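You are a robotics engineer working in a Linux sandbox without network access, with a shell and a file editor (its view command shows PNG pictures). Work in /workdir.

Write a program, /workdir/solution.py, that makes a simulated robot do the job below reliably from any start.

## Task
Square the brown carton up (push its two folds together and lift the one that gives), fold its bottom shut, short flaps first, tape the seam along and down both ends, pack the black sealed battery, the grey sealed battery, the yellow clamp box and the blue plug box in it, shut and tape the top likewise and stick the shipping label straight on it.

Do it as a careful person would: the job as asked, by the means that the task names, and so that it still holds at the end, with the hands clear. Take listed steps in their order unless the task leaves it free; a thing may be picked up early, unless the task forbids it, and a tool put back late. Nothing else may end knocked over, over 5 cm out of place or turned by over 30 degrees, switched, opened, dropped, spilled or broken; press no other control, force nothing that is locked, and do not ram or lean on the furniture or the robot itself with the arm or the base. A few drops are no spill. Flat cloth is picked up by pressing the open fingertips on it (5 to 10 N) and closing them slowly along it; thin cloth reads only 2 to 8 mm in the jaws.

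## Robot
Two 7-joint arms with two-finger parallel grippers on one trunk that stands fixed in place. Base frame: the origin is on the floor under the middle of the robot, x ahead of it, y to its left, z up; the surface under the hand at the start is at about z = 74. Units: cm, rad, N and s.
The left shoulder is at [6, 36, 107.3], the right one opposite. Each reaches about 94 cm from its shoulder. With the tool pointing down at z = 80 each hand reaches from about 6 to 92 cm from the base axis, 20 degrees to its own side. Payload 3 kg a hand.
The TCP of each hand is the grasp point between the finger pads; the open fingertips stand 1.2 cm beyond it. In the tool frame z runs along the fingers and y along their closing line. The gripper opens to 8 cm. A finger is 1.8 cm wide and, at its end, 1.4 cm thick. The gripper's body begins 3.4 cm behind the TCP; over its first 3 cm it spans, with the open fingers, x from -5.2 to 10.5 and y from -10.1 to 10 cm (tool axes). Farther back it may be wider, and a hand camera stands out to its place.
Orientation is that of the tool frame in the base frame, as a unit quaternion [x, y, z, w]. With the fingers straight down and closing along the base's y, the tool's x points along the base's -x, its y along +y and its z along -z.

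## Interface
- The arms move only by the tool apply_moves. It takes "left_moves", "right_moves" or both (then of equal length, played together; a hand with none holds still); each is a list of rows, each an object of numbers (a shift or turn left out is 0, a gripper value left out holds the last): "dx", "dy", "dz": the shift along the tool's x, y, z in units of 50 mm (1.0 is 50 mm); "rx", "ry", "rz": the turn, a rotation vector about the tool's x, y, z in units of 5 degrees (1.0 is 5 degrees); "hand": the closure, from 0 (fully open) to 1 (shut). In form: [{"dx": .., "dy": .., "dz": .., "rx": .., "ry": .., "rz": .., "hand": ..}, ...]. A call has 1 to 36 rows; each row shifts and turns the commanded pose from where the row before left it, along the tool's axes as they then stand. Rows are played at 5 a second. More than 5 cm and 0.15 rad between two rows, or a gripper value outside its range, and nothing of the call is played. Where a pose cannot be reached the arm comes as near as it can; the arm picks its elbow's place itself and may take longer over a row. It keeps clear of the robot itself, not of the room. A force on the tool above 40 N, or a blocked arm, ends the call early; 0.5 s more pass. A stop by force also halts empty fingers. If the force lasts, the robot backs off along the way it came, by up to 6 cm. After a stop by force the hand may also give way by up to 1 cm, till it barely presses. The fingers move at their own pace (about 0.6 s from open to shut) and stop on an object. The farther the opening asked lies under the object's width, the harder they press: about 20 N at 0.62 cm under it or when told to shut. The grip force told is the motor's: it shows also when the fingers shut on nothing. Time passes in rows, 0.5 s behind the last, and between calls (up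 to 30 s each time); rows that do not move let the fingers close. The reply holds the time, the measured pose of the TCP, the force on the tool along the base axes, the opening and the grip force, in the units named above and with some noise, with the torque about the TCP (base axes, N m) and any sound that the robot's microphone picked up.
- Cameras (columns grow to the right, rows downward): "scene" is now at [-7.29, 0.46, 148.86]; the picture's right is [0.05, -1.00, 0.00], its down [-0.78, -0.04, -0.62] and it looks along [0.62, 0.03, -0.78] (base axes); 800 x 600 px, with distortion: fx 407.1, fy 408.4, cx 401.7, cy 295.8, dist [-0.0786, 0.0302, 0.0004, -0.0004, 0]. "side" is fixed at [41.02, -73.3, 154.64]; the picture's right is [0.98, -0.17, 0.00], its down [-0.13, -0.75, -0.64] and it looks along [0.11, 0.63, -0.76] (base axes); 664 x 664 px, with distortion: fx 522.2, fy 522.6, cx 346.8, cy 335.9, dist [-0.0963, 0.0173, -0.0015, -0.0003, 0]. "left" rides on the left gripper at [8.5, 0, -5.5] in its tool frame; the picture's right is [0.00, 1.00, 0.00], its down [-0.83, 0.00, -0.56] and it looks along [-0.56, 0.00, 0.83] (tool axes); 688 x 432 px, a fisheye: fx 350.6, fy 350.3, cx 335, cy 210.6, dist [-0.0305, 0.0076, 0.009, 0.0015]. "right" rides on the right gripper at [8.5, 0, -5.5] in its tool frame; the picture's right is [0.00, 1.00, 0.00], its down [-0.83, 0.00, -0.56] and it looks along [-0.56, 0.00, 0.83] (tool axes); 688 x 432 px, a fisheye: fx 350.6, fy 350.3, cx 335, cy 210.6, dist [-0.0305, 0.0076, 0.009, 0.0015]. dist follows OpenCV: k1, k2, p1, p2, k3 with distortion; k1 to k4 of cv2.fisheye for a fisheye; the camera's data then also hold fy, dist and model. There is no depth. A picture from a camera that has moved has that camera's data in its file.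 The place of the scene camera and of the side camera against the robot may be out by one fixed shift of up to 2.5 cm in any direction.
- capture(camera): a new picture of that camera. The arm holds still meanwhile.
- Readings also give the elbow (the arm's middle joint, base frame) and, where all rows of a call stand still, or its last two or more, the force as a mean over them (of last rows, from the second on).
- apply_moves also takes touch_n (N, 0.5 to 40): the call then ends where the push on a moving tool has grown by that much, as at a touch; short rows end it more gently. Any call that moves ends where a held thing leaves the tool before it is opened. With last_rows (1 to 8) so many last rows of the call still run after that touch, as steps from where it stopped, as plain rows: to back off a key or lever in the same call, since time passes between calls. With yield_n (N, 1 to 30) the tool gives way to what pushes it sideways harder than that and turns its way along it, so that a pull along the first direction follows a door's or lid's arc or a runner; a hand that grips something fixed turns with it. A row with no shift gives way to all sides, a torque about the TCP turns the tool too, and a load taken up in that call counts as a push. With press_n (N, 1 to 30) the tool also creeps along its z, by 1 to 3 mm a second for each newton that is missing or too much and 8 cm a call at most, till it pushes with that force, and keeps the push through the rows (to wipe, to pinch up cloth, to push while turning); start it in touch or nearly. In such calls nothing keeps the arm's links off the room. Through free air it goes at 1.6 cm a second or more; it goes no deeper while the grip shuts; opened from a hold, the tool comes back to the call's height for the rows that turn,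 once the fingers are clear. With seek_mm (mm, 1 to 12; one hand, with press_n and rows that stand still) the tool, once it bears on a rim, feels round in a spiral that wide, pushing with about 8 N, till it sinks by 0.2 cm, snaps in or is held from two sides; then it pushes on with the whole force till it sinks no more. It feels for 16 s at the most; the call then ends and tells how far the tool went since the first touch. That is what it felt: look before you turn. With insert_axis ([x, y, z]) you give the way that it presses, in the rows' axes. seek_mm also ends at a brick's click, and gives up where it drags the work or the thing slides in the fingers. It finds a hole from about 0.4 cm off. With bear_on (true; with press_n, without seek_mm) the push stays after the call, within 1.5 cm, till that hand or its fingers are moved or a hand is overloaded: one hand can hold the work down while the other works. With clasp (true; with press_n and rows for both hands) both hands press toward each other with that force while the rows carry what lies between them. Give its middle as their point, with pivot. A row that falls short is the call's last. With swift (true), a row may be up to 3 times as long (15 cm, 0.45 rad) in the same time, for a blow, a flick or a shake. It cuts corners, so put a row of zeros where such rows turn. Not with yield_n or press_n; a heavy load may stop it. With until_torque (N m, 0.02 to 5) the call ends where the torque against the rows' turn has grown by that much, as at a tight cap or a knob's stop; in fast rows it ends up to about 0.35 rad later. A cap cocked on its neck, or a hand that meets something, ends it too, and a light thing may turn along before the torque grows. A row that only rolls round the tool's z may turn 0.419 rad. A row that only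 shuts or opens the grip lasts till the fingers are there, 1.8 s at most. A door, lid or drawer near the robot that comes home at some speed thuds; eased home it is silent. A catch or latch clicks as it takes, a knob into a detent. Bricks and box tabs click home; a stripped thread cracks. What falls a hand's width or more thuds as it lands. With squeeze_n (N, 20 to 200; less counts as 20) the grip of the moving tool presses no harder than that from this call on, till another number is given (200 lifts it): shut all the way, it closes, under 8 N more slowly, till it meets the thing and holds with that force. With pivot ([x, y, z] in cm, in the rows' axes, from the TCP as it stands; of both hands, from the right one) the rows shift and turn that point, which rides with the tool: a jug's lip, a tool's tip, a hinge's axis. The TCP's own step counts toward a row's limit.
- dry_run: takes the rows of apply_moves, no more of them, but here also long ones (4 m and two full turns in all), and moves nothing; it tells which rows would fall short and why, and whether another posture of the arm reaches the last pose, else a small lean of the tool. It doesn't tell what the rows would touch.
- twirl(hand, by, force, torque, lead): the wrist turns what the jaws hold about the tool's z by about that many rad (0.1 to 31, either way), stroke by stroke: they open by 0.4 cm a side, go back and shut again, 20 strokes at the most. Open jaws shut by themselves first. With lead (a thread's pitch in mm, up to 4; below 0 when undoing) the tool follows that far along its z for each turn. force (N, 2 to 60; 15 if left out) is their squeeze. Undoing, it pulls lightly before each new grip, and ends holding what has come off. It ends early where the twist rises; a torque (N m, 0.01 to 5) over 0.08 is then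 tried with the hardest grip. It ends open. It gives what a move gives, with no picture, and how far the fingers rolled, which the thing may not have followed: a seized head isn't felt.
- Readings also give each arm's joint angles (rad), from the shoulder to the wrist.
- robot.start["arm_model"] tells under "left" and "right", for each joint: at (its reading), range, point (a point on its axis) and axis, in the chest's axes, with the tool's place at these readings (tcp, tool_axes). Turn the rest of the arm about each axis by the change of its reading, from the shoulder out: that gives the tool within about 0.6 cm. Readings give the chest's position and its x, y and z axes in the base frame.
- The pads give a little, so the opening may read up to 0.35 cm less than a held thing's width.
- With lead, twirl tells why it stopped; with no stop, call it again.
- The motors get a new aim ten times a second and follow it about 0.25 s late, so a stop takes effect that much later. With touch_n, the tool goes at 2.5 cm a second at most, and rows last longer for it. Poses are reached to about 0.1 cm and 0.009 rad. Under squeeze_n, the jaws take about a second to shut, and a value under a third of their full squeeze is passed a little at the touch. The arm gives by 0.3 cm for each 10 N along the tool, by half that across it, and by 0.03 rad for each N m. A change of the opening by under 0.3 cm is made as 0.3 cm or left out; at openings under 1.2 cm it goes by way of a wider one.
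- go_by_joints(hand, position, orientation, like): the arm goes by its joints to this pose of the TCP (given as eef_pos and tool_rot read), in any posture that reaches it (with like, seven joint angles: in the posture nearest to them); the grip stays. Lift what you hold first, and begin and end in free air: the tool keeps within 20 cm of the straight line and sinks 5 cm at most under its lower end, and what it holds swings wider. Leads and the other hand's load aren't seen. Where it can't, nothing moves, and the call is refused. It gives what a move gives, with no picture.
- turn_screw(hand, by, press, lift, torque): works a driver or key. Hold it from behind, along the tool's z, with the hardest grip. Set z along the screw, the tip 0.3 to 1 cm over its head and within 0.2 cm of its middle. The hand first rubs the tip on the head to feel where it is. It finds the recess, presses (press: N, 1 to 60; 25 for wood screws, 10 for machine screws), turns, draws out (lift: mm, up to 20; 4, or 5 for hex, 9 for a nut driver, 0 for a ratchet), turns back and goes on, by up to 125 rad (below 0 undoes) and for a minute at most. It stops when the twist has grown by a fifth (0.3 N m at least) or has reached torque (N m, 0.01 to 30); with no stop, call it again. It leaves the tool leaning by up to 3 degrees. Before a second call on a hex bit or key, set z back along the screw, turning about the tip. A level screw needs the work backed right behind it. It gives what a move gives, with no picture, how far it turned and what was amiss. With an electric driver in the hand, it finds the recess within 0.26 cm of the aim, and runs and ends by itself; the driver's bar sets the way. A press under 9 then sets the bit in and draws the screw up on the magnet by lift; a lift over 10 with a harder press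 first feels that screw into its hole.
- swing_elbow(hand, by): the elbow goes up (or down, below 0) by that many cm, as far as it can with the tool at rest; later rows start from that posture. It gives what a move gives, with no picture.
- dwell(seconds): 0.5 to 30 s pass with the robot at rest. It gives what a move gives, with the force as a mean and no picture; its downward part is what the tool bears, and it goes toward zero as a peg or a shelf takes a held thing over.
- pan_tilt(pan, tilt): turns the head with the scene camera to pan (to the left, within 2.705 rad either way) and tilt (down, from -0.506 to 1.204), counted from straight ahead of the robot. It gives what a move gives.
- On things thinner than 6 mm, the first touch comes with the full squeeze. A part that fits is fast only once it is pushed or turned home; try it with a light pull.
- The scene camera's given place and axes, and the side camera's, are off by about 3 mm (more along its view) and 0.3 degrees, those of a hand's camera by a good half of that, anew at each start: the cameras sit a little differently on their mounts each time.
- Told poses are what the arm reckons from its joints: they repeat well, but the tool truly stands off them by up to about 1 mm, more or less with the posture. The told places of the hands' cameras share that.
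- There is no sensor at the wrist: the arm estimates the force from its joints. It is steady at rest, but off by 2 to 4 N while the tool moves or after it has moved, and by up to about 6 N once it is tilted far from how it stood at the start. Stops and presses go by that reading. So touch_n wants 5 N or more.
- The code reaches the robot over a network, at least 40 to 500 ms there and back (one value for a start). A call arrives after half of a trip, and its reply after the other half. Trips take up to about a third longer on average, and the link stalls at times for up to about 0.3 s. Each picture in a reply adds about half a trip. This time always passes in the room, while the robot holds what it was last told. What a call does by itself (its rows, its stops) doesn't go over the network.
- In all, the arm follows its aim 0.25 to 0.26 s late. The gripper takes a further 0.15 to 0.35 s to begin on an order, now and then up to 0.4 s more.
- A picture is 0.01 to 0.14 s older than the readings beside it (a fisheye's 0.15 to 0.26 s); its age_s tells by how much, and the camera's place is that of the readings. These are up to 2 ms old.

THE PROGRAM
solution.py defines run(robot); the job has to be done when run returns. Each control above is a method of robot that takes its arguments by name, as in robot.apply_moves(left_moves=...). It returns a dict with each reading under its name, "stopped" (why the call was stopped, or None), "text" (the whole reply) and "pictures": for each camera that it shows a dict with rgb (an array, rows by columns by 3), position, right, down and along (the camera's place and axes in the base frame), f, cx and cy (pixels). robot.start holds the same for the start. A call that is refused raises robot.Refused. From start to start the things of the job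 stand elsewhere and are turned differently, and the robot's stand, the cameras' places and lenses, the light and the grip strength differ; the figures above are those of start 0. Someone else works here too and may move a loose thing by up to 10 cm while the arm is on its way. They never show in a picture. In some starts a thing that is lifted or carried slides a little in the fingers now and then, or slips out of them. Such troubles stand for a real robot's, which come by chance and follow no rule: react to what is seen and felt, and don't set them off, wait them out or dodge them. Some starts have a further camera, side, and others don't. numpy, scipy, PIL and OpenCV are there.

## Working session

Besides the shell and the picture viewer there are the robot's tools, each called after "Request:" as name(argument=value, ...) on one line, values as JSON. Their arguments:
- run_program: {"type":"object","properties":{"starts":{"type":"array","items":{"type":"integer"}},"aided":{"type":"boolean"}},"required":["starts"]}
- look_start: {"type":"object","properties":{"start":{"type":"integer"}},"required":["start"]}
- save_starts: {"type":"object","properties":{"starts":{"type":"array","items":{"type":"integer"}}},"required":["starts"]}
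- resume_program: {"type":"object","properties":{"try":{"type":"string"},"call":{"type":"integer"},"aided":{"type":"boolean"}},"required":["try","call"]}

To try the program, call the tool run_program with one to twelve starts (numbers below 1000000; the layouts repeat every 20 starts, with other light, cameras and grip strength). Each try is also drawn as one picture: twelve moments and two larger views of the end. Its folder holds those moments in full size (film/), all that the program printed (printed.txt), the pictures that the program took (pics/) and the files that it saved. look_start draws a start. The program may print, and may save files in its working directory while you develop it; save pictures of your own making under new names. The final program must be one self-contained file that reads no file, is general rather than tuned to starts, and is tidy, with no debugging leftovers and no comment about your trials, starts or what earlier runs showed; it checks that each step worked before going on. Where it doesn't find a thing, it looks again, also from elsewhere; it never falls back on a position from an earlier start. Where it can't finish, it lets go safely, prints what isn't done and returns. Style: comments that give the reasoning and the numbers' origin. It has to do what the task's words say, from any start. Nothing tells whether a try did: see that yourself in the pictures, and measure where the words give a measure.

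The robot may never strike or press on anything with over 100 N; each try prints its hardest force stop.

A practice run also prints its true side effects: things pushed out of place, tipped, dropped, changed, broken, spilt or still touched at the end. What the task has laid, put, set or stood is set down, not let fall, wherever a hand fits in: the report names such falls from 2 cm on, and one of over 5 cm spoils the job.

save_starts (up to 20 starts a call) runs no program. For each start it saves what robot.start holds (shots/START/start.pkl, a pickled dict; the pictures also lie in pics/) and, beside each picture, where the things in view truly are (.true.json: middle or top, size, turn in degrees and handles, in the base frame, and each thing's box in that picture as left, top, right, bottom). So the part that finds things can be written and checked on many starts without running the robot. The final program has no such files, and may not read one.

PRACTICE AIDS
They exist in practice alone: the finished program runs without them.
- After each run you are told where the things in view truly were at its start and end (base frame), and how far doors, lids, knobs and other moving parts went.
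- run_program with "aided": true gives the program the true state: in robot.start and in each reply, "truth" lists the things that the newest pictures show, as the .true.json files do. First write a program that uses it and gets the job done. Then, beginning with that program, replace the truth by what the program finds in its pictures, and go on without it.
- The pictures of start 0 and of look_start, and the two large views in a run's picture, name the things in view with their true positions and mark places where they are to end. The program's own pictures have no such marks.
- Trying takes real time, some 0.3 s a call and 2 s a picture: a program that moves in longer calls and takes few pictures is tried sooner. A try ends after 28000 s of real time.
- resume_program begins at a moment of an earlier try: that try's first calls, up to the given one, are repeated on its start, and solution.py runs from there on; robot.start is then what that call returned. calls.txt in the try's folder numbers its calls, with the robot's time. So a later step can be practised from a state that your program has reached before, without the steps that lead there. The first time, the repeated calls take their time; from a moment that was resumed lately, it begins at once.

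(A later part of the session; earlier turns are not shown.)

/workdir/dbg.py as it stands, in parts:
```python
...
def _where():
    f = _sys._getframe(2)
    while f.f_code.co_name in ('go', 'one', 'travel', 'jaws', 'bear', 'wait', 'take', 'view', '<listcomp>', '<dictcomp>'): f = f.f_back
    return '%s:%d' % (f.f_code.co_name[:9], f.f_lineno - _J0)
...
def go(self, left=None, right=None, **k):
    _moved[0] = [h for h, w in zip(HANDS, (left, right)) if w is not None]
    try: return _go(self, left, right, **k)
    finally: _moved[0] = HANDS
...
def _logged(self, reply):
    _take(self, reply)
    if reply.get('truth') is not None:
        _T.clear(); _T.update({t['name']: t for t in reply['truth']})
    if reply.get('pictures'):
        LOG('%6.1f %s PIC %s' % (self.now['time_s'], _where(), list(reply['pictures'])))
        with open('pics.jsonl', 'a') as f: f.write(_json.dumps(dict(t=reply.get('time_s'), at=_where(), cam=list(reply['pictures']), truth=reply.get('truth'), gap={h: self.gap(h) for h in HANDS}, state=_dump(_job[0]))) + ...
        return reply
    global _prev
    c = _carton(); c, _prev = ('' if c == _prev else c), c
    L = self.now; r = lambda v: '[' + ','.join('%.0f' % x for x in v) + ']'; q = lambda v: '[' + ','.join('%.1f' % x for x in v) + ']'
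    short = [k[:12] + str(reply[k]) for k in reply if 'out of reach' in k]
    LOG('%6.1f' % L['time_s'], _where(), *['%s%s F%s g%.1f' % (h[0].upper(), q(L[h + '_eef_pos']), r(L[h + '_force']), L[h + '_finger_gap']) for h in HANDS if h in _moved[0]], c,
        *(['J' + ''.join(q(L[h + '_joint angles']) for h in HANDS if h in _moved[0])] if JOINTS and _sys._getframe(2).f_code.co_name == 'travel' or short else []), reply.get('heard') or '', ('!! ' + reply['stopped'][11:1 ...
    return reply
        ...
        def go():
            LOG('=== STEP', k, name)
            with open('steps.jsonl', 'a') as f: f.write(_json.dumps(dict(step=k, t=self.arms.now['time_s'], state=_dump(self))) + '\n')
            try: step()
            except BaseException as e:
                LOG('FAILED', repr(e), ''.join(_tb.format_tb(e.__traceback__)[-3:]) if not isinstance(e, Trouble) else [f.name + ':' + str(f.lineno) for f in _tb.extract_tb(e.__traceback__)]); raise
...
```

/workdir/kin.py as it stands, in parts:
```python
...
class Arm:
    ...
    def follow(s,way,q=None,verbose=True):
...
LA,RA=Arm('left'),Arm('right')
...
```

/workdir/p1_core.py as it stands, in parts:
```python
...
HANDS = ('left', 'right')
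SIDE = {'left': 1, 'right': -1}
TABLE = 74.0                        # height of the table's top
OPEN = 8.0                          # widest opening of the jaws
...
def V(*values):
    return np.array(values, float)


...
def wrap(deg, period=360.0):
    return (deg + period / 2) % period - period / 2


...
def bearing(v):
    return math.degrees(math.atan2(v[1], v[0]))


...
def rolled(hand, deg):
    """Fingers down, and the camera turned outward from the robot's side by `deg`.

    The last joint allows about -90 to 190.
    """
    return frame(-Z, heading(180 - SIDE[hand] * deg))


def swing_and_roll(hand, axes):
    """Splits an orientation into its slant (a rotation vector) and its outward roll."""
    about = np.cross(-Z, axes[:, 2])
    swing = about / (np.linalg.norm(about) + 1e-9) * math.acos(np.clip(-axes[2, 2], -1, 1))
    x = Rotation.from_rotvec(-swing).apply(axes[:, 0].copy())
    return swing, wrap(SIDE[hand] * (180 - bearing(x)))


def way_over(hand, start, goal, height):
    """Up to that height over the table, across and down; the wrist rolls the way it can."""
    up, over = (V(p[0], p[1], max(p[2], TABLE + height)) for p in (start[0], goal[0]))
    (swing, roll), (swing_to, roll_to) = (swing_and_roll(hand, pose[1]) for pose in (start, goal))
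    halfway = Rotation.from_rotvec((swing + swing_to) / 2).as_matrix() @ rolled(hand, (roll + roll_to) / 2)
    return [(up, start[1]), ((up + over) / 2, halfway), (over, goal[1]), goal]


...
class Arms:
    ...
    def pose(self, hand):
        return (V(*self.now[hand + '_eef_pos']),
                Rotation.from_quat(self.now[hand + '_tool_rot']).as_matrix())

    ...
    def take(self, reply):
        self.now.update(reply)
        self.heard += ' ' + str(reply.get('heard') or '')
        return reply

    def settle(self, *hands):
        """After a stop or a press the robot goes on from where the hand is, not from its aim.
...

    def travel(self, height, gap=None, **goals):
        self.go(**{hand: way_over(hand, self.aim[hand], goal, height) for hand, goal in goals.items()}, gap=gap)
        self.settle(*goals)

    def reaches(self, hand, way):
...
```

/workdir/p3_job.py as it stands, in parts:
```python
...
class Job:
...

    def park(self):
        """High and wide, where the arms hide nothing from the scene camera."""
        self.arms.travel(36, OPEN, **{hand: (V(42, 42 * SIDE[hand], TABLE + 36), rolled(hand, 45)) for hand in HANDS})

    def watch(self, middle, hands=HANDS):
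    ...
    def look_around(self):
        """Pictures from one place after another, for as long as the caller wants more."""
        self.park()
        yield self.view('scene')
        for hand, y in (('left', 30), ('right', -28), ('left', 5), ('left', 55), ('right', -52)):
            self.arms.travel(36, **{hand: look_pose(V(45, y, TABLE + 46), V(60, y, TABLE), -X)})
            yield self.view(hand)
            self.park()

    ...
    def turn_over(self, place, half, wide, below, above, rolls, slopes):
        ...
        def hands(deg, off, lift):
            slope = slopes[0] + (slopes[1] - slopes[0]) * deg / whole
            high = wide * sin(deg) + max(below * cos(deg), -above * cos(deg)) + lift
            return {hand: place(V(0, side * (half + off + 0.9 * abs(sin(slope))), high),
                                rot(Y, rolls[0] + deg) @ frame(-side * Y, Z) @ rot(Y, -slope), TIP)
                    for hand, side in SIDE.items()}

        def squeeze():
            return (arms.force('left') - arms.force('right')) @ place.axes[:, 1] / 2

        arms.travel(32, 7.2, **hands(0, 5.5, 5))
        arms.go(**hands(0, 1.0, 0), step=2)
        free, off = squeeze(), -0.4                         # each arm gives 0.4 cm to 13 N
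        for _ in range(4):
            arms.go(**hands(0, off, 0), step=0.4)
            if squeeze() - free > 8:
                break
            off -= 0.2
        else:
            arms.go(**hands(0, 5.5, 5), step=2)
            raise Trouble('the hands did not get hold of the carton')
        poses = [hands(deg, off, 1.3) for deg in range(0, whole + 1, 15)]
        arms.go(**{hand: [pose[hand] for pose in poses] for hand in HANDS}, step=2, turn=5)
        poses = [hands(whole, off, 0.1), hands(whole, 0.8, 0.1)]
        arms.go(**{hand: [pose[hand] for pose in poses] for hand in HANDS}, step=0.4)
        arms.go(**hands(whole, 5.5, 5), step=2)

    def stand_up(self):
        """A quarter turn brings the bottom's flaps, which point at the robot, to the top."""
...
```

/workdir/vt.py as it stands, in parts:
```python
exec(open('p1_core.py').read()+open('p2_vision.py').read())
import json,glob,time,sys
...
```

Request:
resume_program(try="052_start5", call=63, aided=true)

```text
start 5: the program ran to its end; ended at 202 s after 23 calls; force stops 0; side effects: none; picture: runs/053_start5/film.png
truly, at the start (base frame, cm): brown carton middle [49.0, 13.3, 74.2], turned -86.0 degrees; black sealed battery middle [53.5, 33.4, 76.9], turned 175.0 degrees; brown carton inside top [44.5, 13.0, 82.8], turned -86.0 degrees; grey sealed battery middle [73.4, 32.6, 76.9], turned -49.0 degrees; yellow clamp box middle [46.4, 51.3, 76.0], turned 40.0 degrees; blue plug box middle [70.5, 16.9, 76.2], turned -33.0 degrees; shipping label middle [70.5, -25.0, 81.5], turned -90.0 degrees; brown carton back top flap middle [59.5, -3.0, 75.2], turned to 0.0 degrees (shut 90.0, open 0.0); brown carton back wall middle [50.1, -3.6, 75.2], turned to 178.0 degrees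 (shut 90.0, open 0.0); brown carton front top flap middle [58.3, 13.9, 74.2], turned to 0.0 degrees (shut 90.0, open 0.0); brown carton left top flap middle [57.7, 17.4, 74.9], turned to 0.0 degrees (shut 90.0, open 0.0); brown carton back bottom flap middle [40.7, -4.2, 75.2], turned to 0.0 degrees (shut 90.0, open 0.0); brown carton left wall middle [48.8, 16.8, 74.9], turned to 2.0 degrees (shut 90.0, open 0.0); label feeder middle [73.1, -25.0, 77.7], turned -90.0 degrees; carton leaflet middle [92.9, 0.0, 87.3], turned -90.0 degrees; brown carton front bottom flap middle [39.6, 12.7, 74.2], turned to 0.0 degrees (shut 90.0, open 0.0)
truly, at the end (base frame, cm): brown carton middle [52.0, 15.7, 87.6], turned -180.0 degrees; black sealed battery middle [69.0, 53.0, 76.9], turned 90.0 degrees; brown carton inside top [52.1, 7.0, 92.1], turned -180.0 degrees; grey sealed battery middle [73.4, 32.6, 76.9], turned -49.0 degrees; yellow clamp box middle [71.0, 42.8, 76.0], turned -90.0 degrees; blue plug box middle [57.1, 55.1, 76.2], turned 0.0 degrees; shipping label middle [70.5, -25.0, 81.5], turned -90.0 degrees; brown carton front bottom flap middle [52.0, 15.7, 97.0], turned to 0.1 degrees (shut 90.0, open 0.0); brown carton back bottom flap middle [52.0, -4.2, 96.3], turned to -34.4 degrees (shut 90.0, open 0.0); brown carton left bottom flap middle [64.2, 7.0, 96.6], turned to 0.2 degrees (shut 90.0, open 0.0); brown carton right bottom flap middle [39.8, 6.9, 96.6], turned to 0.0 degrees (shut 90.0, open 0.0); brown carton back wall middle [52.0, -1.7, 87.6], turned to 90.4 degrees (shut 90.0, open 0.0); brown carton left wall middle [64.2, 7.0, 87.6], turned to 89.6 degrees (shut 90.0, open 0.0); brown carton right wall middle [39.8, 6.9, 87.6], turned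 to 89.6 degrees (shut 90.0, open 0.0); brown carton front top flap middle [52.0, 15.7, 78.3], turned to 0.1 degrees (shut 90.0, open 0.0); brown carton back top flap middle [52.0, -1.7, 78.3], turned to 0.1 degrees (shut 90.0, open 0.0)
truly, parts that move: brown carton back top flap turns from 90 (shut) to 0 (open) degrees: 0 at the start, -0.3 to 0.1 on the way, 0.1 at the end; brown carton back wall turns from 90 (shut) to 0 (open) degrees: 178 at the start, 86.8 to 178 on the way, 90.4 at the end; brown carton front top flap turns from 90 (shut) to 0 (open) degrees: 0 at the start, 0 to 0.1 on the way, 0.1 at the end; brown carton left top flap turns from 90 (shut) to 0 (open) degrees: 0 at the start, 0 to 0 on the way, 0 at the end; brown carton back bottom flap turns from 90 (shut) to 0 (open) degrees: 0 at the start, -63.9 to 0.2 on the way, -34.4 at the end; brown carton left wall turns from 90 (shut) to 0 (open) degrees: 2 at the start, 2 to 93.2 on the way, 89.6 at the end; brown carton front bottom flap turns from 90 (shut) to 0 (open) degrees: 0 at the start, -0.2 to 0.3 on the way, 0.1 at the end; brown carton left bottom flap turns from 90 (shut) to 0 (open) degrees: 0.2 at the start, 0.2 to 0.2 on the way, 0.2 at the end
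Stopped: left hand out of reach, approached as far as the arm can row 15 (row 15: joint 2, 7 at its end (1 is at the shoulder); short by 0.3 cm and 0.105 rad). Not done: folding the bottom, taping the bottom.
```

```bash
cd /workdir && W=260 ./lg 053
```

```text
=== STEP 2 standing it up
 143.2 turn_over:469 L[51.8,38.0,88.1] F[1,1,-0] g7.2 R[52.2,-0.4,88.0] F[0,-1,0] g7.2 C[52.1,18.6,74.2]/-89/t0 w=93  
 144.6 turn_over:470 L[51.9,33.4,83.1] F[0,1,-1] g7.2 R[52.2,4.0,83.2] F[-1,-0,1] g7.2   
 146.0 turn_over:473 L[51.9,32.5,83.2] F[-0,12,1] g7.2 R[52.3,4.9,83.2] F[-0,-10,2] g7.2 C[52.2,18.7,74.2]/-89/t0 w=90  
 151.4 turn_over:481 L[52.3,32.5,89.0] F[-0,10,0] g7.2 R[52.7,4.9,89.0] F[-1,-9,-1] g7.2 B[52.2,18.6,93.3]/-89 w=90  
 153.6 turn_over:483 L[52.2,33.2,87.8] F[0,0,-1] g7.2 R[52.5,4.1,87.9] F[2,0,0] g7.2 B[52.0,18.5,92.1]/-90 w=90  
 155.1 turn_over:484 L[52.1,38.0,92.7] F[1,1,-0] g7.2 R[52.6,-0.5,92.8] F[1,-1,0] g7.2   
 162.9 watch:86 L[45.8,32.3,113.2] F[0,-1,0] g8.0 R[45.5,-3.3,114.7] F[-0,-1,-0] g8.0   
 164.1 watch:86 L[45.4,31.9,113.5] F[1,-0,1] g8.0 R[45.0,-3.4,115.1] F[1,-0,-0] g8.0   
 164.1 watch:88 PIC ['left']
 164.1 watch:88 PIC ['right']
       > refine [51.8 18.7 90.9 -0.4 -0.4 -0.3  3.2 -1.6] fit 0.81
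       > see_box ((51.8, 18.7, 90.9 deg), array([-0., -0.,  3., -2.]), 'B[52.0,18.5,92.1]/-90 w=90')
=== STEP 3 folding the bottom
 168.6 spread_fl:514 L[43.0,24.6,104.7] F[-0,0,1] g4.5 R[60.6,10.8,104.8] F[-1,0,-1] g4.5   
 170.0 spread_fl:515 L[43.2,24.5,99.5] F[-1,-0,1] g4.5 R[60.7,10.9,99.5] F[-1,-0,-2] g4.5   
 171.6 spread_fl:516 L[43.1,24.6,99.5] F[-3,-1,1] g0.3 R[60.7,10.9,99.5] F[1,0,0] g0.3 B[51.9,18.6,92.1]/-89 w=90  
 178.8 spread_fl:522 L[58.0,15.7,99.6] F[1,0,-0] g0.3 R[44.1,-1.7,99.5] F[-2,-1,-1] g0.3 B[52.0,7.0,92.1]/-180 w=89  
 182.8 spread_fl:525 R[44.1,-7.9,95.7] F[-0,0,5] g0.3 B[52.0,7.0,92.2]/-180 kb=-64 w=89  
 189.4 spread_fl:526 L[58.0,15.7,99.6] F[-1,-0,2] g0.3 R[44.1,-7.9,95.7] F[0,0,4] g0.3 B[52.0,7.0,92.1]/-180 kb=-64 w=89  
 191.6 spread_fl:527 R[44.1,-5.6,98.3] F[-2,-1,0] g0.3 B[52.0,7.0,92.1]/-180 kb=-34 w=89  
 192.9 spread_fl:528 L[58.0,15.7,99.5] F[-1,0,1] g3.2 R[44.1,-5.6,98.3] F[-2,-1,0] g0.3   
 193.9 spread_fl:529 L[58.0,15.7,106.7] F[-0,-0,0] g3.2 B[52.1,7.0,92.1]/-180 kb=-34 w=89  
 194.9 release_f:532 R[44.1,-5.6,98.3] F[-1,-0,-0] g0.3   
 196.2 release_f:533 L[58.0,15.7,106.7] F[-1,-0,1] g3.2 R[44.1,-5.6,98.3] F[-0,-0,-1] g3.2   
 197.2 release_f:534 R[44.1,-9.5,104.1] F[-0,0,-1] g3.2   
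 201.8 watch:86 L[53.2,19.0,110.5] F[-1,-0,1] g8.0 R[44.5,-9.9,110.4] F[-1,-1,-2] g8.0  J[2.3,-1.7,-1.0,2.2,-1.5,2.1,-3.6][2.5,0.8,-2.2,2.4,1.1,1.3,-0.8]   left hand ourow 15 (row 15: joint 2, 7 at its end (1 is at the shoulder); short by 0.3 cm and 0.105 rad)
FAILED Trouble('left hand out of reach, approached as far as the arm can row 15 (row 15: joint 2, 7 at its end (1 is at the shoulder); short by 0.3 cm and 0.105 rad)') ['go:1683', 'fold_bottom:1346', 'fold:1293', 'g:1656', 'see_box:918', 'watch:837', 'travel:2
```

```bash
cd /workdir && python3 - <<'E'
s=open('dbg.py').read()
s=s.replace("_sys._getframe(2).f_code.co_name == 'travel'","{_sys._getframe(k).f_code.co_name for k in (1, 2, 3)} & {'travel', 'unwind'}")
s=s.replace("'wait', 'take', 'view',","'wait', 'take', 'view', 'unwind',")
open('dbg.py','w').write(s)
s=open('p1_core.py').read()
s=s.replace('''    def travel(self, height, gap=None, **goals):
        self.go(**{hand: way_over(hand, self.aim[hand], goal, height) for hand, goal in goals.items()}, gap=gap)
        self.settle(*goals)
''','''    def travel(self, height, gap=None, may_stop=False, **goals):
        self.go(**{hand: way_over(hand, self.aim[hand], goal, height) for hand, goal in goals.items()},
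                gap=gap, may_stop=may_stop)
        self.settle(*goals)

    def unwind(self, hand, pose):
        """Takes the pose with the elbow up: long moves leave the joints wound toward their stops."""
        like = V(0, -0.5, 0, 2.4, 0, 1.2, -0.8 * SIDE[hand])
        if np.abs(V(*self.now[hand + '_joint angles']) - like).max() > 0.6:
            self.take(self.robot.go_by_joints(hand=hand, position=pose[0].tolist(), like=like.tolist(),
                                              orientation=Rotation.from_matrix(pose[1]).as_quat().tolist()))
            self.aim[hand] = pose
            self.settle(hand)
''')
open('p1_core.py','w').write(s)
s=open('p3_job.py').read()
s=s.replace('''    def park(self):
        """High and wide, where the arms hide nothing from the scene camera."""
        self.arms.travel(36, OPEN, **{hand: (V(42, 42 * SIDE[hand], TABLE + 36), rolled(hand, 45)) for hand in HANDS})
''','''    def park(self, hands=HANDS):
        """High and wide, where the arms hide nothing from the scene camera and have room to unwind."""
        poses = {hand: (V(42, 42 * SIDE[hand], TABLE + 36), rolled(hand, 45)) for hand in hands}
        self.arms.travel(36, OPEN, may_stop=True, **poses)
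        for hand in hands:
            self.arms.unwind(hand, poses[hand])
''')
s=s.replace('''        arms.go(**hands(whole, 5.5, 5), step=2)
''','''        arms.go(**hands(whole, 5.5, 5), step=2)
        self.park()
''')
s=s.replace('''        arms.travel(32, 7.2, **hands(0, 5.5, 5))
''','''        self.park()
        arms.travel(32, 7.2, **hands(0, 5.5, 5))
''')
open('p3_job.py','w').write(s)
E
python3 - <<'E'
import sys; sys.path.insert(0,'/workdir')
from kin import *
import io
exec(open('/workdir/p1_core.py').read())
for A,h in ((LA,'left'),(RA,'right')):
    A.follow([(V(42,42*SIDE[h],110),rolled(h,45))])
E
./mk last=4 053 2
```

```text
[ 42.  42. 110.] err 0.0 0 q [ 0.13 -0.62 -0.26  2.56 -0.16  1.18 -0.81] m4 0.47 elb [ -5.  40. 138.] wr [ 33.  42. 131.]
[ 42. -42. 110.] err 0.0 0 q [ 0.05 -0.61 -0.19  2.57 -0.11  1.18 -0.85] m4 0.47 elb [ -5. -38. 138.] wr [ 33. -41. 131.]
try 053_start5 call 63
```

```bash
cd /workdir && sed -i 's/like = V(0, -0.5, 0, 2.4, 0, 1.2, -0.8 \* SIDE\[hand\])/like = V(0, -0.6, 0, 2.55, 0, 1.2, -0.8)/' p1_core.py && ./mk last=4 053 2
```

```text
try 053_start5 call 63
```

Request:
resume_program(try="052_start5", call=63, aided=true)

```text
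start 5: the program ran to its end; ended at 209 s after 26 calls; force stops 0; side effects: none; picture: runs/054_start5/film.png
truly, at the start (base frame, cm): brown carton middle [49.0, 13.3, 74.2], turned -86.0 degrees; black sealed battery middle [53.5, 33.4, 76.9], turned 175.0 degrees; brown carton inside top [44.5, 13.0, 82.8], turned -86.0 degrees; grey sealed battery middle [73.4, 32.6, 76.9], turned -49.0 degrees; yellow clamp box middle [46.4, 51.3, 76.0], turned 40.0 degrees; blue plug box middle [70.5, 16.9, 76.2], turned -33.0 degrees; shipping label middle [70.5, -25.0, 81.5], turned -90.0 degrees; brown carton back top flap middle [59.5, -3.0, 75.2], turned to 0.0 degrees (shut 90.0, open 0.0); brown carton back wall middle [50.1, -3.6, 75.2], turned to 178.0 degrees (shut 90.0, open 0.0); brown carton front top flap middle [58.3, 13.9, 74.2], turned to 0.0 degrees (shut 90.0, open 0.0); brown carton left top flap middle [57.7, 17.4, 74.9], turned to 0.0 degrees (shut 90.0, open 0.0); brown carton back bottom flap middle [40.7, -4.2, 75.2], turned to 0.0 degrees (shut 90.0, open 0.0); brown carton left wall middle [48.8, 16.8, 74.9], turned to 2.0 degrees (shut 90.0, open 0.0); label feeder middle [73.1, -25.0, 77.7], turned -90.0 degrees; carton leaflet middle [92.9, 0.0, 87.3], turned -90.0 degrees; brown carton front bottom flap middle [39.6, 12.7, 74.2], turned to 0.0 degrees (shut 90.0, open 0.0)
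truly, at the end (base frame, cm): brown carton middle [52.1, 15.6, 87.6], turned -180.0 degrees; black sealed battery middle [69.0, 53.0, 76.9], turned 90.0 degrees; brown carton inside top [52.1, 6.9, 92.1], turned -180.0 degrees; grey sealed battery middle [73.4, 32.6, 76.9], turned -49.0 degrees; yellow clamp box middle [71.0, 42.8, 76.0], turned -90.0 degrees; blue plug box middle [57.1, 55.1, 76.2], turned 0.0 degrees; shipping label middle [70.5, -25.0, 81.5], turned -90.0 degrees; brown carton front bottom flap middle [52.1, 15.7, 97.0], turned to -0.6 degrees (shut 90.0, open 0.0); brown carton back bottom flap middle [51.9, -4.2, 96.3], turned to -33.9 degrees (shut 90.0, open 0.0); brown carton left bottom flap middle [64.2, 6.9, 96.6], turned to 0.2 degrees (shut 90.0, open 0.0); brown carton right bottom flap middle [39.8, 6.9, 96.6], turned to 0.0 degrees (shut 90.0, open 0.0); brown carton back wall middle [51.9, -1.8, 87.6], turned to 90.8 degrees (shut 90.0, open 0.0); brown carton left wall middle [64.2, 6.9, 87.6], turned to 89.2 degrees (shut 90.0, open 0.0); brown carton right wall middle [39.8, 6.9, 87.6], turned to 89.2 degrees (shut 90.0, open 0.0); brown carton front top flap middle [52.1, 15.6, 78.3], turned to 0.1 degrees (shut 90.0, open 0.0); brown carton back top flap middle [51.9, -1.7, 78.3], turned to 0.3 degrees (shut 90.0, open 0.0)
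truly, parts that move: brown carton back top flap turns from 90 (shut) to 0 (open) degrees: 0 at the start, -0.2 to 0.3 on the way, 0.3 at the end; brown carton back wall turns from 90 (shut) to 0 (open) degrees: 178 at the start, 86.8 to 178 on the way, 90.8 at the end; brown carton front top flap turns from 90 (shut) to 0 (open) degrees: 0 at the start, 0 to 0.1 on the way, 0.1 at the end; brown carton left top flap turns from 90 (shut) to 0 (open) degrees: 0 at the start, 0 to 0 on the way, 0 at the end; brown carton back bottom flap turns from 90 (shut) to 0 (open) degrees: 0 at the start, -63 to 0 on the way, -33.9 at the end; brown carton left wall turns from 90 (shut) to 0 (open) degrees: 2 at the start, 2 to 93.2 on the way, 89.2 at the end; brown carton front bottom flap turns from 90 (shut) to 0 (open) degrees: 0 at the start, -0.8 to 0.2 on the way, -0.6 at the end; brown carton left bottom flap turns from 90 (shut) to 0 (open) degrees: 0.2 at the start, 0.2 to 0.2 on the way, 0.2 at the end
Stopped: left hand out of reach, approached as far as the arm can row 15 (row 15: joint 2, 7 at its end (1 is at the shoulder); short by 0.3 cm and 0.105 rad). Not done: folding the bottom, taping the bottom.
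```

```bash
cd /workdir && W=230 ./lg 054 | grep -v 'spread_fl\|release_f'
```

```text
=== STEP 2 standing it up
 139.2 park:83 L[42.0,42.0,110.0] F[-0,-1,1] g8.0 R[42.0,-42.0,110.0] F[-0,1,-0] g8.0 C[52.1,18.6,74.2]/-89/t0 w=93 J[-1.2,-0.9,0.8,2.5,0.6,1.4,-1.5][0.9,-1.0,-0.9,2.5,-0.7,1.4,-0.3]  
 141.8 park:85 L[42.0,42.0,110.0] F[0,0,-0] g8.0 R[42.1,-42.0,109.9] F[-1,0,-1] g8.0  J[-0.1,-0.6,-0.1,2.6,-0.1,1.2,-0.9][0.9,-1.0,-0.9,2.5,-0.7,1.4,-0.3]  
 144.2 park:85 L[42.0,42.0,110.0] F[-0,0,0] g8.0 R[42.0,-42.0,110.0] F[-1,-1,-0] g8.0  J[-0.1,-0.6,-0.1,2.6,-0.1,1.2,-0.9][-0.1,-0.6,-0.1,2.6,-0.1,1.2,-0.9]  
 150.0 turn_over:473 L[51.7,37.9,88.2] F[1,2,-1] g7.2 R[52.2,-0.6,88.1] F[-2,-2,1] g7.2  J[-0.2,0.5,-0.3,2.2,1.2,1.6,0.0][0.3,0.5,0.1,2.3,1.9,1.1,0.0]  
 151.5 turn_over:474 L[51.8,33.4,83.2] F[1,1,-0] g7.2 R[52.2,3.9,83.1] F[-0,-1,1] g7.2   
 152.9 turn_over:477 L[51.9,32.5,83.2] F[1,11,-2] g7.2 R[52.3,5.0,83.2] F[-0,-10,1] g7.2 C[52.2,18.7,74.2]/-89/t0 w=89  
 158.3 turn_over:485 L[52.3,32.4,89.0] F[1,10,0] g7.2 R[52.7,4.9,89.0] F[-0,-9,1] g7.2 B[52.2,18.7,93.3]/-89 w=89  
 160.6 turn_over:487 L[52.1,33.2,87.8] F[-0,0,0] g7.2 R[52.6,4.2,87.8] F[-1,0,-0] g7.2 B[52.0,18.7,92.1]/-90 w=89  
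 162.0 turn_over:488 L[52.1,37.9,92.7] F[0,-1,-0] g7.2 R[52.6,-0.5,92.7] F[-0,0,-0] g7.2   
 169.7 park:83 L[41.9,42.0,110.0] F[-0,-0,1] g8.0 R[41.9,-41.8,110.1] F[-1,1,-1] g8.0  J[0.1,-0.6,-0.2,2.6,-0.1,1.2,-0.8][0.4,-0.7,-0.5,2.6,-0.3,1.2,-0.6]  
 172.8 watch:89 L[45.5,31.9,113.5] F[0,0,-0] g8.0 R[45.0,-3.4,115.0] F[0,-0,-0] g8.0  J[0.4,-0.7,-0.3,2.6,-0.2,0.9,-1.4][1.0,-0.4,-0.2,2.4,-0.1,0.7,-0.8]  
 172.8 watch:91 PIC ['left']
 172.8 watch:91 PIC ['right']
       > refine [51.9 18.8 91.1  0.6 -0.6 -0.5  3.4 -2.4] fit 0.79
       > see_box ((51.9, 18.8, 91.1 deg), array([-1., -1.,  3., -2.]), 'B[52.0,18.7,92.1]/-90 w=89')
=== STEP 3 folding the bottom
 209.0 watch:89 L[53.2,19.1,110.4] F[0,0,0] g8.0 R[44.4,-10.0,110.6] F[-1,-0,-1] g8.0  J[2.3,-1.7,-1.0,2.2,-1.5,2.1,-3.6][1.1,-0.5,-0.5,2.5,0.1,0.7,-0.1]   left hand ourow 15 (row 15: joint 2, 7 at its end (1 is at the shoulder); 
FAILED Trouble('left hand out of reach, approached as far as the arm can row 15 (row 15: joint 2, 7 at its end (1 is at the shoulder); short by 0.3 cm and 0.105 rad)') ['go:1698', 'fold_bottom:1361', 'fold:1308', 'g:1671', 'see_bo
```

```bash
cd /workdir && python3 - <<'E'
s=open('p1_core.py').read()
s=s.replace("return swing, wrap(SIDE[hand] * (180 - bearing(x)))","return swing, 60 + wrap(SIDE[hand] * (180 - bearing(x)) - 60)")
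open('p1_core.py','w').write(s)
E
./mk last=4 054 3
```

```text
try 054_start5 call 74
```

Request:
resume_program(try="054_start5", call=74, aided=true)

```text
start 5: the program ran to its end; ended at 366 s after 72 calls; force stops 0; side effects: pk gun is still touched; picture: runs/055_start5/film.png
truly, at the start (base frame, cm): brown carton middle [49.0, 13.3, 74.2], turned -86.0 degrees; black sealed battery middle [53.5, 33.4, 76.9], turned 175.0 degrees; brown carton inside top [44.5, 13.0, 82.8], turned -86.0 degrees; grey sealed battery middle [73.4, 32.6, 76.9], turned -49.0 degrees; yellow clamp box middle [46.4, 51.3, 76.0], turned 40.0 degrees; blue plug box middle [70.5, 16.9, 76.2], turned -33.0 degrees; shipping label middle [70.5, -25.0, 81.5], turned -90.0 degrees; brown carton back top flap middle [59.5, -3.0, 75.2], turned to 0.0 degrees (shut 90.0, open 0.0); brown carton back wall middle [50.1, -3.6, 75.2], turned to 178.0 degrees (shut 90.0, open 0.0); brown carton front top flap middle [58.3, 13.9, 74.2], turned to 0.0 degrees (shut 90.0, open 0.0); brown carton left top flap middle [57.7, 17.4, 74.9], turned to 0.0 degrees (shut 90.0, open 0.0); brown carton back bottom flap middle [40.7, -4.2, 75.2], turned to 0.0 degrees (shut 90.0, open 0.0); brown carton left wall middle [48.8, 16.8, 74.9], turned to 2.0 degrees (shut 90.0, open 0.0); label feeder middle [73.1, -25.0, 77.7], turned -90.0 degrees; carton leaflet middle [92.9, 0.0, 87.3], turned -90.0 degrees; brown carton front bottom flap middle [39.6, 12.7, 74.2], turned to 0.0 degrees (shut 90.0, open 0.0)
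truly, at the end (base frame, cm): brown carton middle [52.7, 16.5, 87.6], turned -174.0 degrees; black sealed battery middle [69.0, 53.0, 76.9], turned 90.0 degrees; brown carton inside top [53.6, 7.9, 92.1], turned -174.0 degrees; grey sealed battery middle [73.4, 32.6, 76.9], turned -49.0 degrees; yellow clamp box middle [71.0, 42.8, 76.0], turned -90.0 degrees; blue plug box middle [57.1, 55.1, 76.2], turned 0.0 degrees; shipping label middle [70.5, -25.0, 81.5], turned -90.0 degrees; red tape gun middle [67.2, -14.7, 106.2], turned -3.0 degrees; brown carton front bottom flap middle [53.1, 12.2, 92.7], turned to 90.3 degrees (shut 90.0, open 0.0); brown carton right bottom flap middle [45.4, 6.9, 92.3], turned to 90.0 degrees (shut 90.0, open 0.0); brown carton left bottom flap middle [61.1, 8.8, 92.3], turned to 90.0 degrees (shut 90.0, open 0.0); brown carton front top flap middle [52.7, 16.6, 78.3], turned to -0.7 degrees (shut 90.0, open 0.0); brown carton back bottom flap middle [53.4, 3.5, 92.7], turned to 90.2 degrees (shut 90.0, open 0.0); brown carton right wall middle [41.1, 6.6, 87.6], turned to 87.8 degrees (shut 90.0, open 0.0); brown carton left wall middle [65.4, 9.1, 87.6], turned to 87.8 degrees (shut 90.0, open 0.0); brown carton back wall middle [53.8, -0.8, 87.6], turned to 92.2 degrees (shut 90.0, open 0.0)
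truly, parts that move: brown carton back top flap turns from 90 (shut) to 0 (open) degrees: 0 at the start, -0.3 to 3 on the way, 2.5 at the end; brown carton back wall turns from 90 (shut) to 0 (open) degrees: 178 at the start, 86.8 to 178 on the way, 92.2 at the end; brown carton front top flap turns from 90 (shut) to 0 (open) degrees: 0 at the start, -2.1 to 2.4 on the way, -0.7 at the end; brown carton left top flap turns from 90 (shut) to 0 (open) degrees: 0 at the start, 0 to 0 on the way, 0 at the end; brown carton back bottom flap turns from 90 (shut) to 0 (open) degrees: 0 at the start, -63.2 to 90.3 on the way, 90.2 at the end; brown carton left wall turns from 90 (shut) to 0 (open) degrees: 2 at the start, 2 to 93.2 on the way, 87.8 at the end; brown carton front bottom flap turns from 90 (shut) to 0 (open) degrees: 0 at the start, -0.6 to 90.3 on the way, 90.3 at the end; brown carton left bottom flap turns from 90 (shut) to 0 (open) degrees: 0.2 at the start, 0.2 to 113.5 on the way, 90 at the end
Stopped: the tape was not cut. Not done: taping the bottom.
```

```bash
cd /workdir && W=200 ./lg 055 | grep -v 'spread_fl\|release_f'
```

```text
=== STEP 3 folding the bottom
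 206.6 watch:89 L[45.1,24.6,114.4] F[0,-1,-1] g8.0 R[45.2,-10.7,114.5] F[-1,1,-0] g8.0  J[0.4,-0.7,-0.1,2.6,0.0,0.9,-1.3][1.1,-0.5,-0.5,2.5,-0.4,0.8,-0.8]  
 206.6 watch:91 PIC ['left']
 206.6 watch:91 PIC ['right']
       > refine [ 51.9   6.8   0.3   0.2   2.5 -32.6  -0.7   1.3] fit 0.81
       > see_box ((51.9, 6.8, 0.3 deg), array([  2., -33.,  -1.,   1.]), 'B[52.2,6.9,92.1]/-180 kb=-34 w=89')
 214.0 fold:567 L[47.8,30.7,110.3] F[-0,-0,0] g0.0 R[64.1,7.3,105.7] F[-1,-0,0] g0.0  J[0.2,-0.4,-0.0,2.4,-0.0,1.1,-0.6][1.0,0.5,-0.5,1.5,0.6,1.1,1.8]  
 215.2 fold:569 R[64.0,7.4,103.0] F[-1,-0,-1] g0.0   
 220.6 fold:570 R[55.9,7.2,90.8] F[0,-0,2] g0.0 B[52.3,6.8,92.1]/-180 kb=-34 lb=114 w=89  
 224.2 fold:571 L[47.8,30.8,110.3] F[-1,-1,1] g0.0 R[55.9,7.2,90.8] F[-0,-0,2] g0.0   
 227.0 fold:572 R[57.5,7.3,104.9] F[-1,1,-1] g0.0 B[52.6,6.8,92.1]/-180 kb=-34 lb=65 w=89  
 230.2 fold:569 R[39.6,7.2,102.9] F[-0,-0,-1] g0.0 B[52.6,6.8,92.1]/-180 kb=-34 lb=65  
 235.8 fold:570 R[47.8,7.2,90.7] F[-0,-0,3] g0.0 B[52.6,6.9,92.1]/-180 kb=-34 lb=83 rb=117  
 239.5 fold:571 L[47.8,30.8,110.3] F[-0,-1,0] g0.0 R[47.8,7.2,90.7] F[-1,0,3] g0.0   
 242.3 fold:572 R[46.2,7.2,104.8] F[0,-0,-1] g0.0 B[52.2,6.8,92.1]/-180 kb=-34 lb=65 rb=68 w=89  
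 244.2 fold:574 R[51.9,4.3,98.6] F[-1,-1,-0] g8.0   
 246.0 fold:575 R[51.9,4.3,93.5] F[-2,0,3] g8.0 B[52.8,6.8,92.1]/-179 kb=-34 lb=94 rb=95 w=89  
 248.2 fold:576 L[42.7,15.3,103.3] F[1,-0,1] g0.0   
 251.1 fold:577 L[42.7,9.2,100.3] F[-2,-2,9] g0.0 B[52.8,6.9,92.1]/-179 fb=45 kb=-34 lb=94 rb=95 w=89  
 253.7 fold:579 R[56.0,-14.2,101.4] F[-2,-0,-1] g8.0 B[52.8,7.0,92.1]/-179 fb=46 ft=2 kb=-34 lb=88 rb=86 w=89  
 255.3 fold:580 L[42.7,9.3,100.2] F[0,0,5] g0.0 R[56.0,-14.2,101.4] F[-1,0,-0] g2.4   
 259.1 fold:581 L[42.7,6.9,94.5] F[1,-2,4] g0.0 R[55.9,-9.0,97.0] F[0,0,-1] g2.4 B[52.7,7.1,92.1]/-180 kb=-34 w=89  
 263.7 fold:583 L[42.7,6.9,94.4] F[1,-2,3] g0.0 R[55.9,-9.0,97.0] F[0,0,-1] g2.4   
 267.2 fold:585 L[49.8,10.3,100.2] F[0,-0,1] g0.0 B[52.7,7.0,92.1]/-179 fb=50 kb=-34 lb=88 rb=87 w=89  
 269.4 fold:587 L[49.8,9.7,94.6] F[-1,2,4] g0.0 B[52.7,7.2,92.1]/-179 fb=88 ft=2 kb=-34 w=89  
 271.1 fold:588 L[49.9,9.6,94.4] F[-2,1,6] g0.0 B[52.7,7.1,92.1]/-179 ft=2 kb=-34 w=89  
 275.7 fold:589 R[55.8,3.9,94.5] F[-2,1,6] g2.4 B[52.9,8.0,92.1]/-175 kb=88 kt=3 w=87  
 282.3 fold:590 L[49.8,9.4,94.4] F[-1,-0,10] g0.0 R[55.8,3.9,94.5] F[-2,1,5] g2.4 B[52.9,8.0,92.1]/-175 kt=3 w=87  
 285.4 fold:592 L[49.8,15.7,106.0] F[-0,0,-0] g0.0 R[56.0,-3.5,108.5] F[-0,-0,-1] g2.4 B[53.0,8.1,92.1]/-175 fb=53 kb=51 w=87  
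 291.6 watch:89 L[45.1,24.4,114.1] F[-0,-1,0] g8.0 R[45.0,-10.8,114.2] F[-1,0,-1] g8.0  J[0.3,-0.7,-0.1,2.6,0.1,0.9,-1.4][1.5,-0.7,-0.8,2.4,-0.7,1.0,-0.5]  
 291.6 watch:91 PIC ['left']
 291.6 watch:91 PIC ['right']
       > refine [52.6  8.1  4.7  0.9 54.  51.5 89.  89. ] fit 0.79
       > see_box ((52.6, 8.1, 4.7 deg), array([54., 52., 89., 89.]), 'B[53.0,8.1,92.1]/-175 fb=53 kb=51 w=87')
=== STEP 4 taping the bottom
 295.6 take_gun:608 R[44.8,-36.4,96.8] F[-1,-1,-1] g8.0  J[1.2,-0.5,-1.1,2.5,-0.6,1.2,-0.2]  
 295.6 take_gun:610 PIC ['right']
 298.3 take_gun:616 R[46.0,-35.4,81.0] F[0,1,-1] g6.0 B[53.0,8.1,92.1]/-175 fb=53 kb=51 J[2.0,-0.4,-2.2,2.7,-0.9,0.4,0.0]  
 300.7 take_gun:617 R[45.8,-35.5,76.9] F[-2,-0,0] g6.0 B[53.0,8.1,92.1]/-175 fb=53 kb=51 w=87  
 302.1 take_gun:618 L[45.0,24.5,114.1] F[0,-1,2] g8.0 R[45.8,-35.5,76.9] F[-1,-1,2] g2.2   
       > take_gun ((49.4, -30.7, 34.8 deg), '[49.6, -30.7, 76.9] 35.0 t0')
 304.5 run_tape:668 L[45.1,7.4,101.2] F[0,2,1] g8.0  J[0.6,-0.2,0.1,2.7,0.7,0.1,-0.8]  
 306.9 run_tape:669 L[45.2,7.4,94.9] F[1,-0,8] g7.9 B[53.0,8.4,92.1]/-175 fb=85 kb=85  
 308.6 run_tape:670 L[45.4,7.1,94.4] F[-2,1,12] g7.9 B[53.1,8.2,92.1]/-175 kt=2  
 316.5 run_tape:672 R[69.6,9.7,110.8] F[0,-1,-4] g2.2 B[53.2,8.1,92.1]/-175 kt=3  
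 317.6 run_tape:672 R[67.8,9.5,107.6] F[0,-1,-4] g2.2 B[53.2,8.1,92.1]/-175 kt=2  
 318.6 feel:652 R[67.1,9.4,107.6] F[-1,-0,-4] g2.2 B[53.2,8.1,92.1]/-175 kt=3  
 319.6 feel:652 R[66.5,9.4,107.5] F[3,-1,-4] g2.2   
 320.5 feel:652 R[66.3,9.3,107.6] F[5,-1,-4] g2.2   
       > feel (array([13.68,  0.  , 13.82]), array([13.95, -0.03, 13.67]))
 324.1 run_tape:676 R[64.5,9.3,114.4] F[0,-0,-4] g2.2 B[53.2,8.1,92.1]/-175 kt=2 rip, rip 
 324.9 feel:652 R[64.5,9.3,114.3] F[1,-1,3] g2.2   
       > feel (array([12.05,  0.  , 20.42]), array([11.66,  0.05, 20.37]))
 328.8 run_tape:679 R[53.6,8.2,114.3] F[1,-0,4] g2.2  rip, rip, rip 
 331.6 run_tape:682 L[50.2,14.2,97.9] F[-1,0,-0] g8.0 B[53.2,8.2,92.1]/-175 w=87  
 333.0 run_tape:684 L[50.1,14.2,94.6] F[-0,-1,1] g8.0   
 334.6 run_tape:685 L[50.2,13.7,94.4] F[-6,3,15] g8.0 B[53.2,7.8,92.1]/-175 w=87  
 342.6 run_tape:688 R[29.9,6.1,109.5] F[0,-1,3] g2.2 B[53.2,7.7,92.1]/-175 ft=-2 w=87 rip, rip, rip, rip, rip, rip 
 347.0 run_tape:688 R[21.9,5.3,102.2] F[0,-1,-3] g2.2   
 347.9 feel:652 R[22.3,5.5,102.1] F[-1,-1,-4] g2.2   
 348.9 feel:652 R[22.6,5.4,102.1] F[-1,-0,-4] g2.2   
 349.7 feel:652 R[22.8,5.5,102.1] F[-4,1,-4] g2.2 B[53.3,7.7,92.1]/-175 ft=-2 w=87  
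       > feel (array([-12.85,   0.  ,  17.32]), array([-13.48,  -0.11,  16.83]))
 351.9 run_tape:691 R[22.9,5.4,97.2] F[-3,-0,-3] g2.2 B[53.4,7.7,92.1]/-175 ft=-2 w=87 rip 
 355.2 run_tape:695 R[28.0,5.9,102.3] F[-2,-1,-4] g2.2   
 356.4 run_tape:695 R[29.1,6.1,103.3] F[-10,-1,-0] g2.2 B[53.5,7.7,92.1]/-175 ft=-2 w=87  
 357.6 run_tape:695 R[30.5,6.3,104.3] F[-14,-2,5] g2.2 B[53.7,7.8,92.1]/-174 w=87  
 358.9 run_tape:695 R[31.9,6.5,105.2] F[-20,-3,12] g2.2 B[53.9,7.9,92.1]/-174 w=87  
 362.7 run_tape:697 R[25.8,1.8,113.4] F[0,-1,-4] g2.2 B[53.7,7.8,92.1]/-174 w=87  
 366.3 run_tape:699 L[50.2,29.4,101.7] F[-1,-1,1] g8.0 R[64.6,-14.9,111.8] F[-1,0,-4] g2.2 B[53.6,7.9,92.1]/-174 w=87 snap 
FAILED Trouble('the tape was not cut') ['go:1698', 'tape:1467', 'run_tape:1463']
```

```bash
cd /workdir && cat e11.py; grep -l snap runs/*/printed.txt | tr '\n' ' '; grep -h -B3 -A1 snap $(grep -l snap runs/0[34]*/printed.txt) | cut -c1-200 | tail -30
```

```text
def run(robot):
    b = Bot(robot); c=V(49.25,3.4,74); top=10.48
    def go(tag,**k):
        r=b.go(**k); sb(b,tag); print('     ',np.round(roller(b)-c-top*Z,1),gtrue(b,c+top*Z),r.get('heard'),b.last['right_joint angles']); return r['stopped']
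    g = T(b)['red tape gun']; gx=yawv(g['yaw']); G=frame(Z,x=gx)
    grip=V(*g['centre'])+G@V(-5.5,-1.83,0); R=frame(-Z,x=-gx)
    d=rot(Z,-52)@X; RL=frame(tilt(d,33),x=-d)
    def Hd(h): return at(c-7.5*X+(top+h)*Z,RL,(.9,0,1.2))
    b.go(right=[(grip+10*Z,R),(grip,R)],left=[Hd(12),Hd(6)],hand=0,step=4)
    b.grip('right',1,squeeze_n=200); b.go(left=Hd(.3),step=.8)
    b.go(left=[b.cmd['left']]*5,press_n=16,bear_on=True); sb(b,'press')
    def Gp(x,h,l=8,y=0): return gunpose(c+x*X+y*Y+(top+h)*Z,n=-l)
    if go('there',right=[(grip+12*Z,R),(grip+30*Z,R),Gp(17,17-top,8,-24),Gp(17,17-top),Gp(15,-5)],step=3): return
    if go('wall',right=Gp(13.1,-5),step=.4): return
    if go('half',right=[Gp(13.1,-.3)]+[Gp(12.2+1.0*math.cos(a),1.0*math.sin(a)) for a in (.5,1,1.57)]+[Gp(1,1.05)],step=.7): return
    RL=frame(tilt(-Y,38),x=Y); p,Q=b.cmd['left']=b.pose('left')
    def Hd(h): return at(c-2*X+6.3*Y+(top+h)*Z,RL,(.9,0,1.2))
    if go('aside',left=[(p+3*Z,Q),(p+5*Z+6*Y,Q),Hd(4),Hd(.3)],step=2): return
    b.go(left=[b.cmd['left']]*5,press_n=14,bear_on=True)
    k=dict(step=.7,turn=3)
    if go(-12,right=[Gp(-5,1.05,20),Gp(-12.3,1.1,50)],**k): return
    if go('corner',right=[Gp(-13.2,.9,52),Gp(-13.9,0,55),Gp(-13.8,-.8,55),Gp(-13.2,-1.5,55)],**k): return
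    if go('down',right=[Gp(-13.2,-7,55)],**k): return
    if go('cut',right=[Gp(-13.2,-7,39)],step=.6,turn=2): return
    if go('off',right=[Gp(-15,-7,39),Gp(-17,-3,35),Gp(-18,3,35,-4)],step=1): return
    p,Q=b.cmd['left']=b.pose('left')
    if go('back',right=[gunpose(V(40,-13,94),n=-25),gunpose(V(62,-20,92),n=-8),(grip+30*Z,R),(grip+1*Z,R)],left=[(p+5*Z,Q),(p+8*Z+12*Y,Q),(p+8*Z+16*Y,Q),(p+8*Z+16*Y,Q)],step=3.5): return
    b.go(right=(grip,R),step=.5); b.grip('right',.4); b.go(right=(grip+18*Z,R),step=4); b.snap('scene'); print(th(b,'red tape gun'))
    for s in (1,-1):
        r=b.go(left=[(c+V(0,14,24),frame(-Z,x=Y-X)),look_pose(c+V(s*24,8,22),c+V(s*12,0,6),s*X+.6*Y)] if s<0 else [look_pose(c+V(26,14,22),c+V(12,0,6),Y)],step=4,turn=8); b.snap('left')
runs/022_start5/printed.txt 
```

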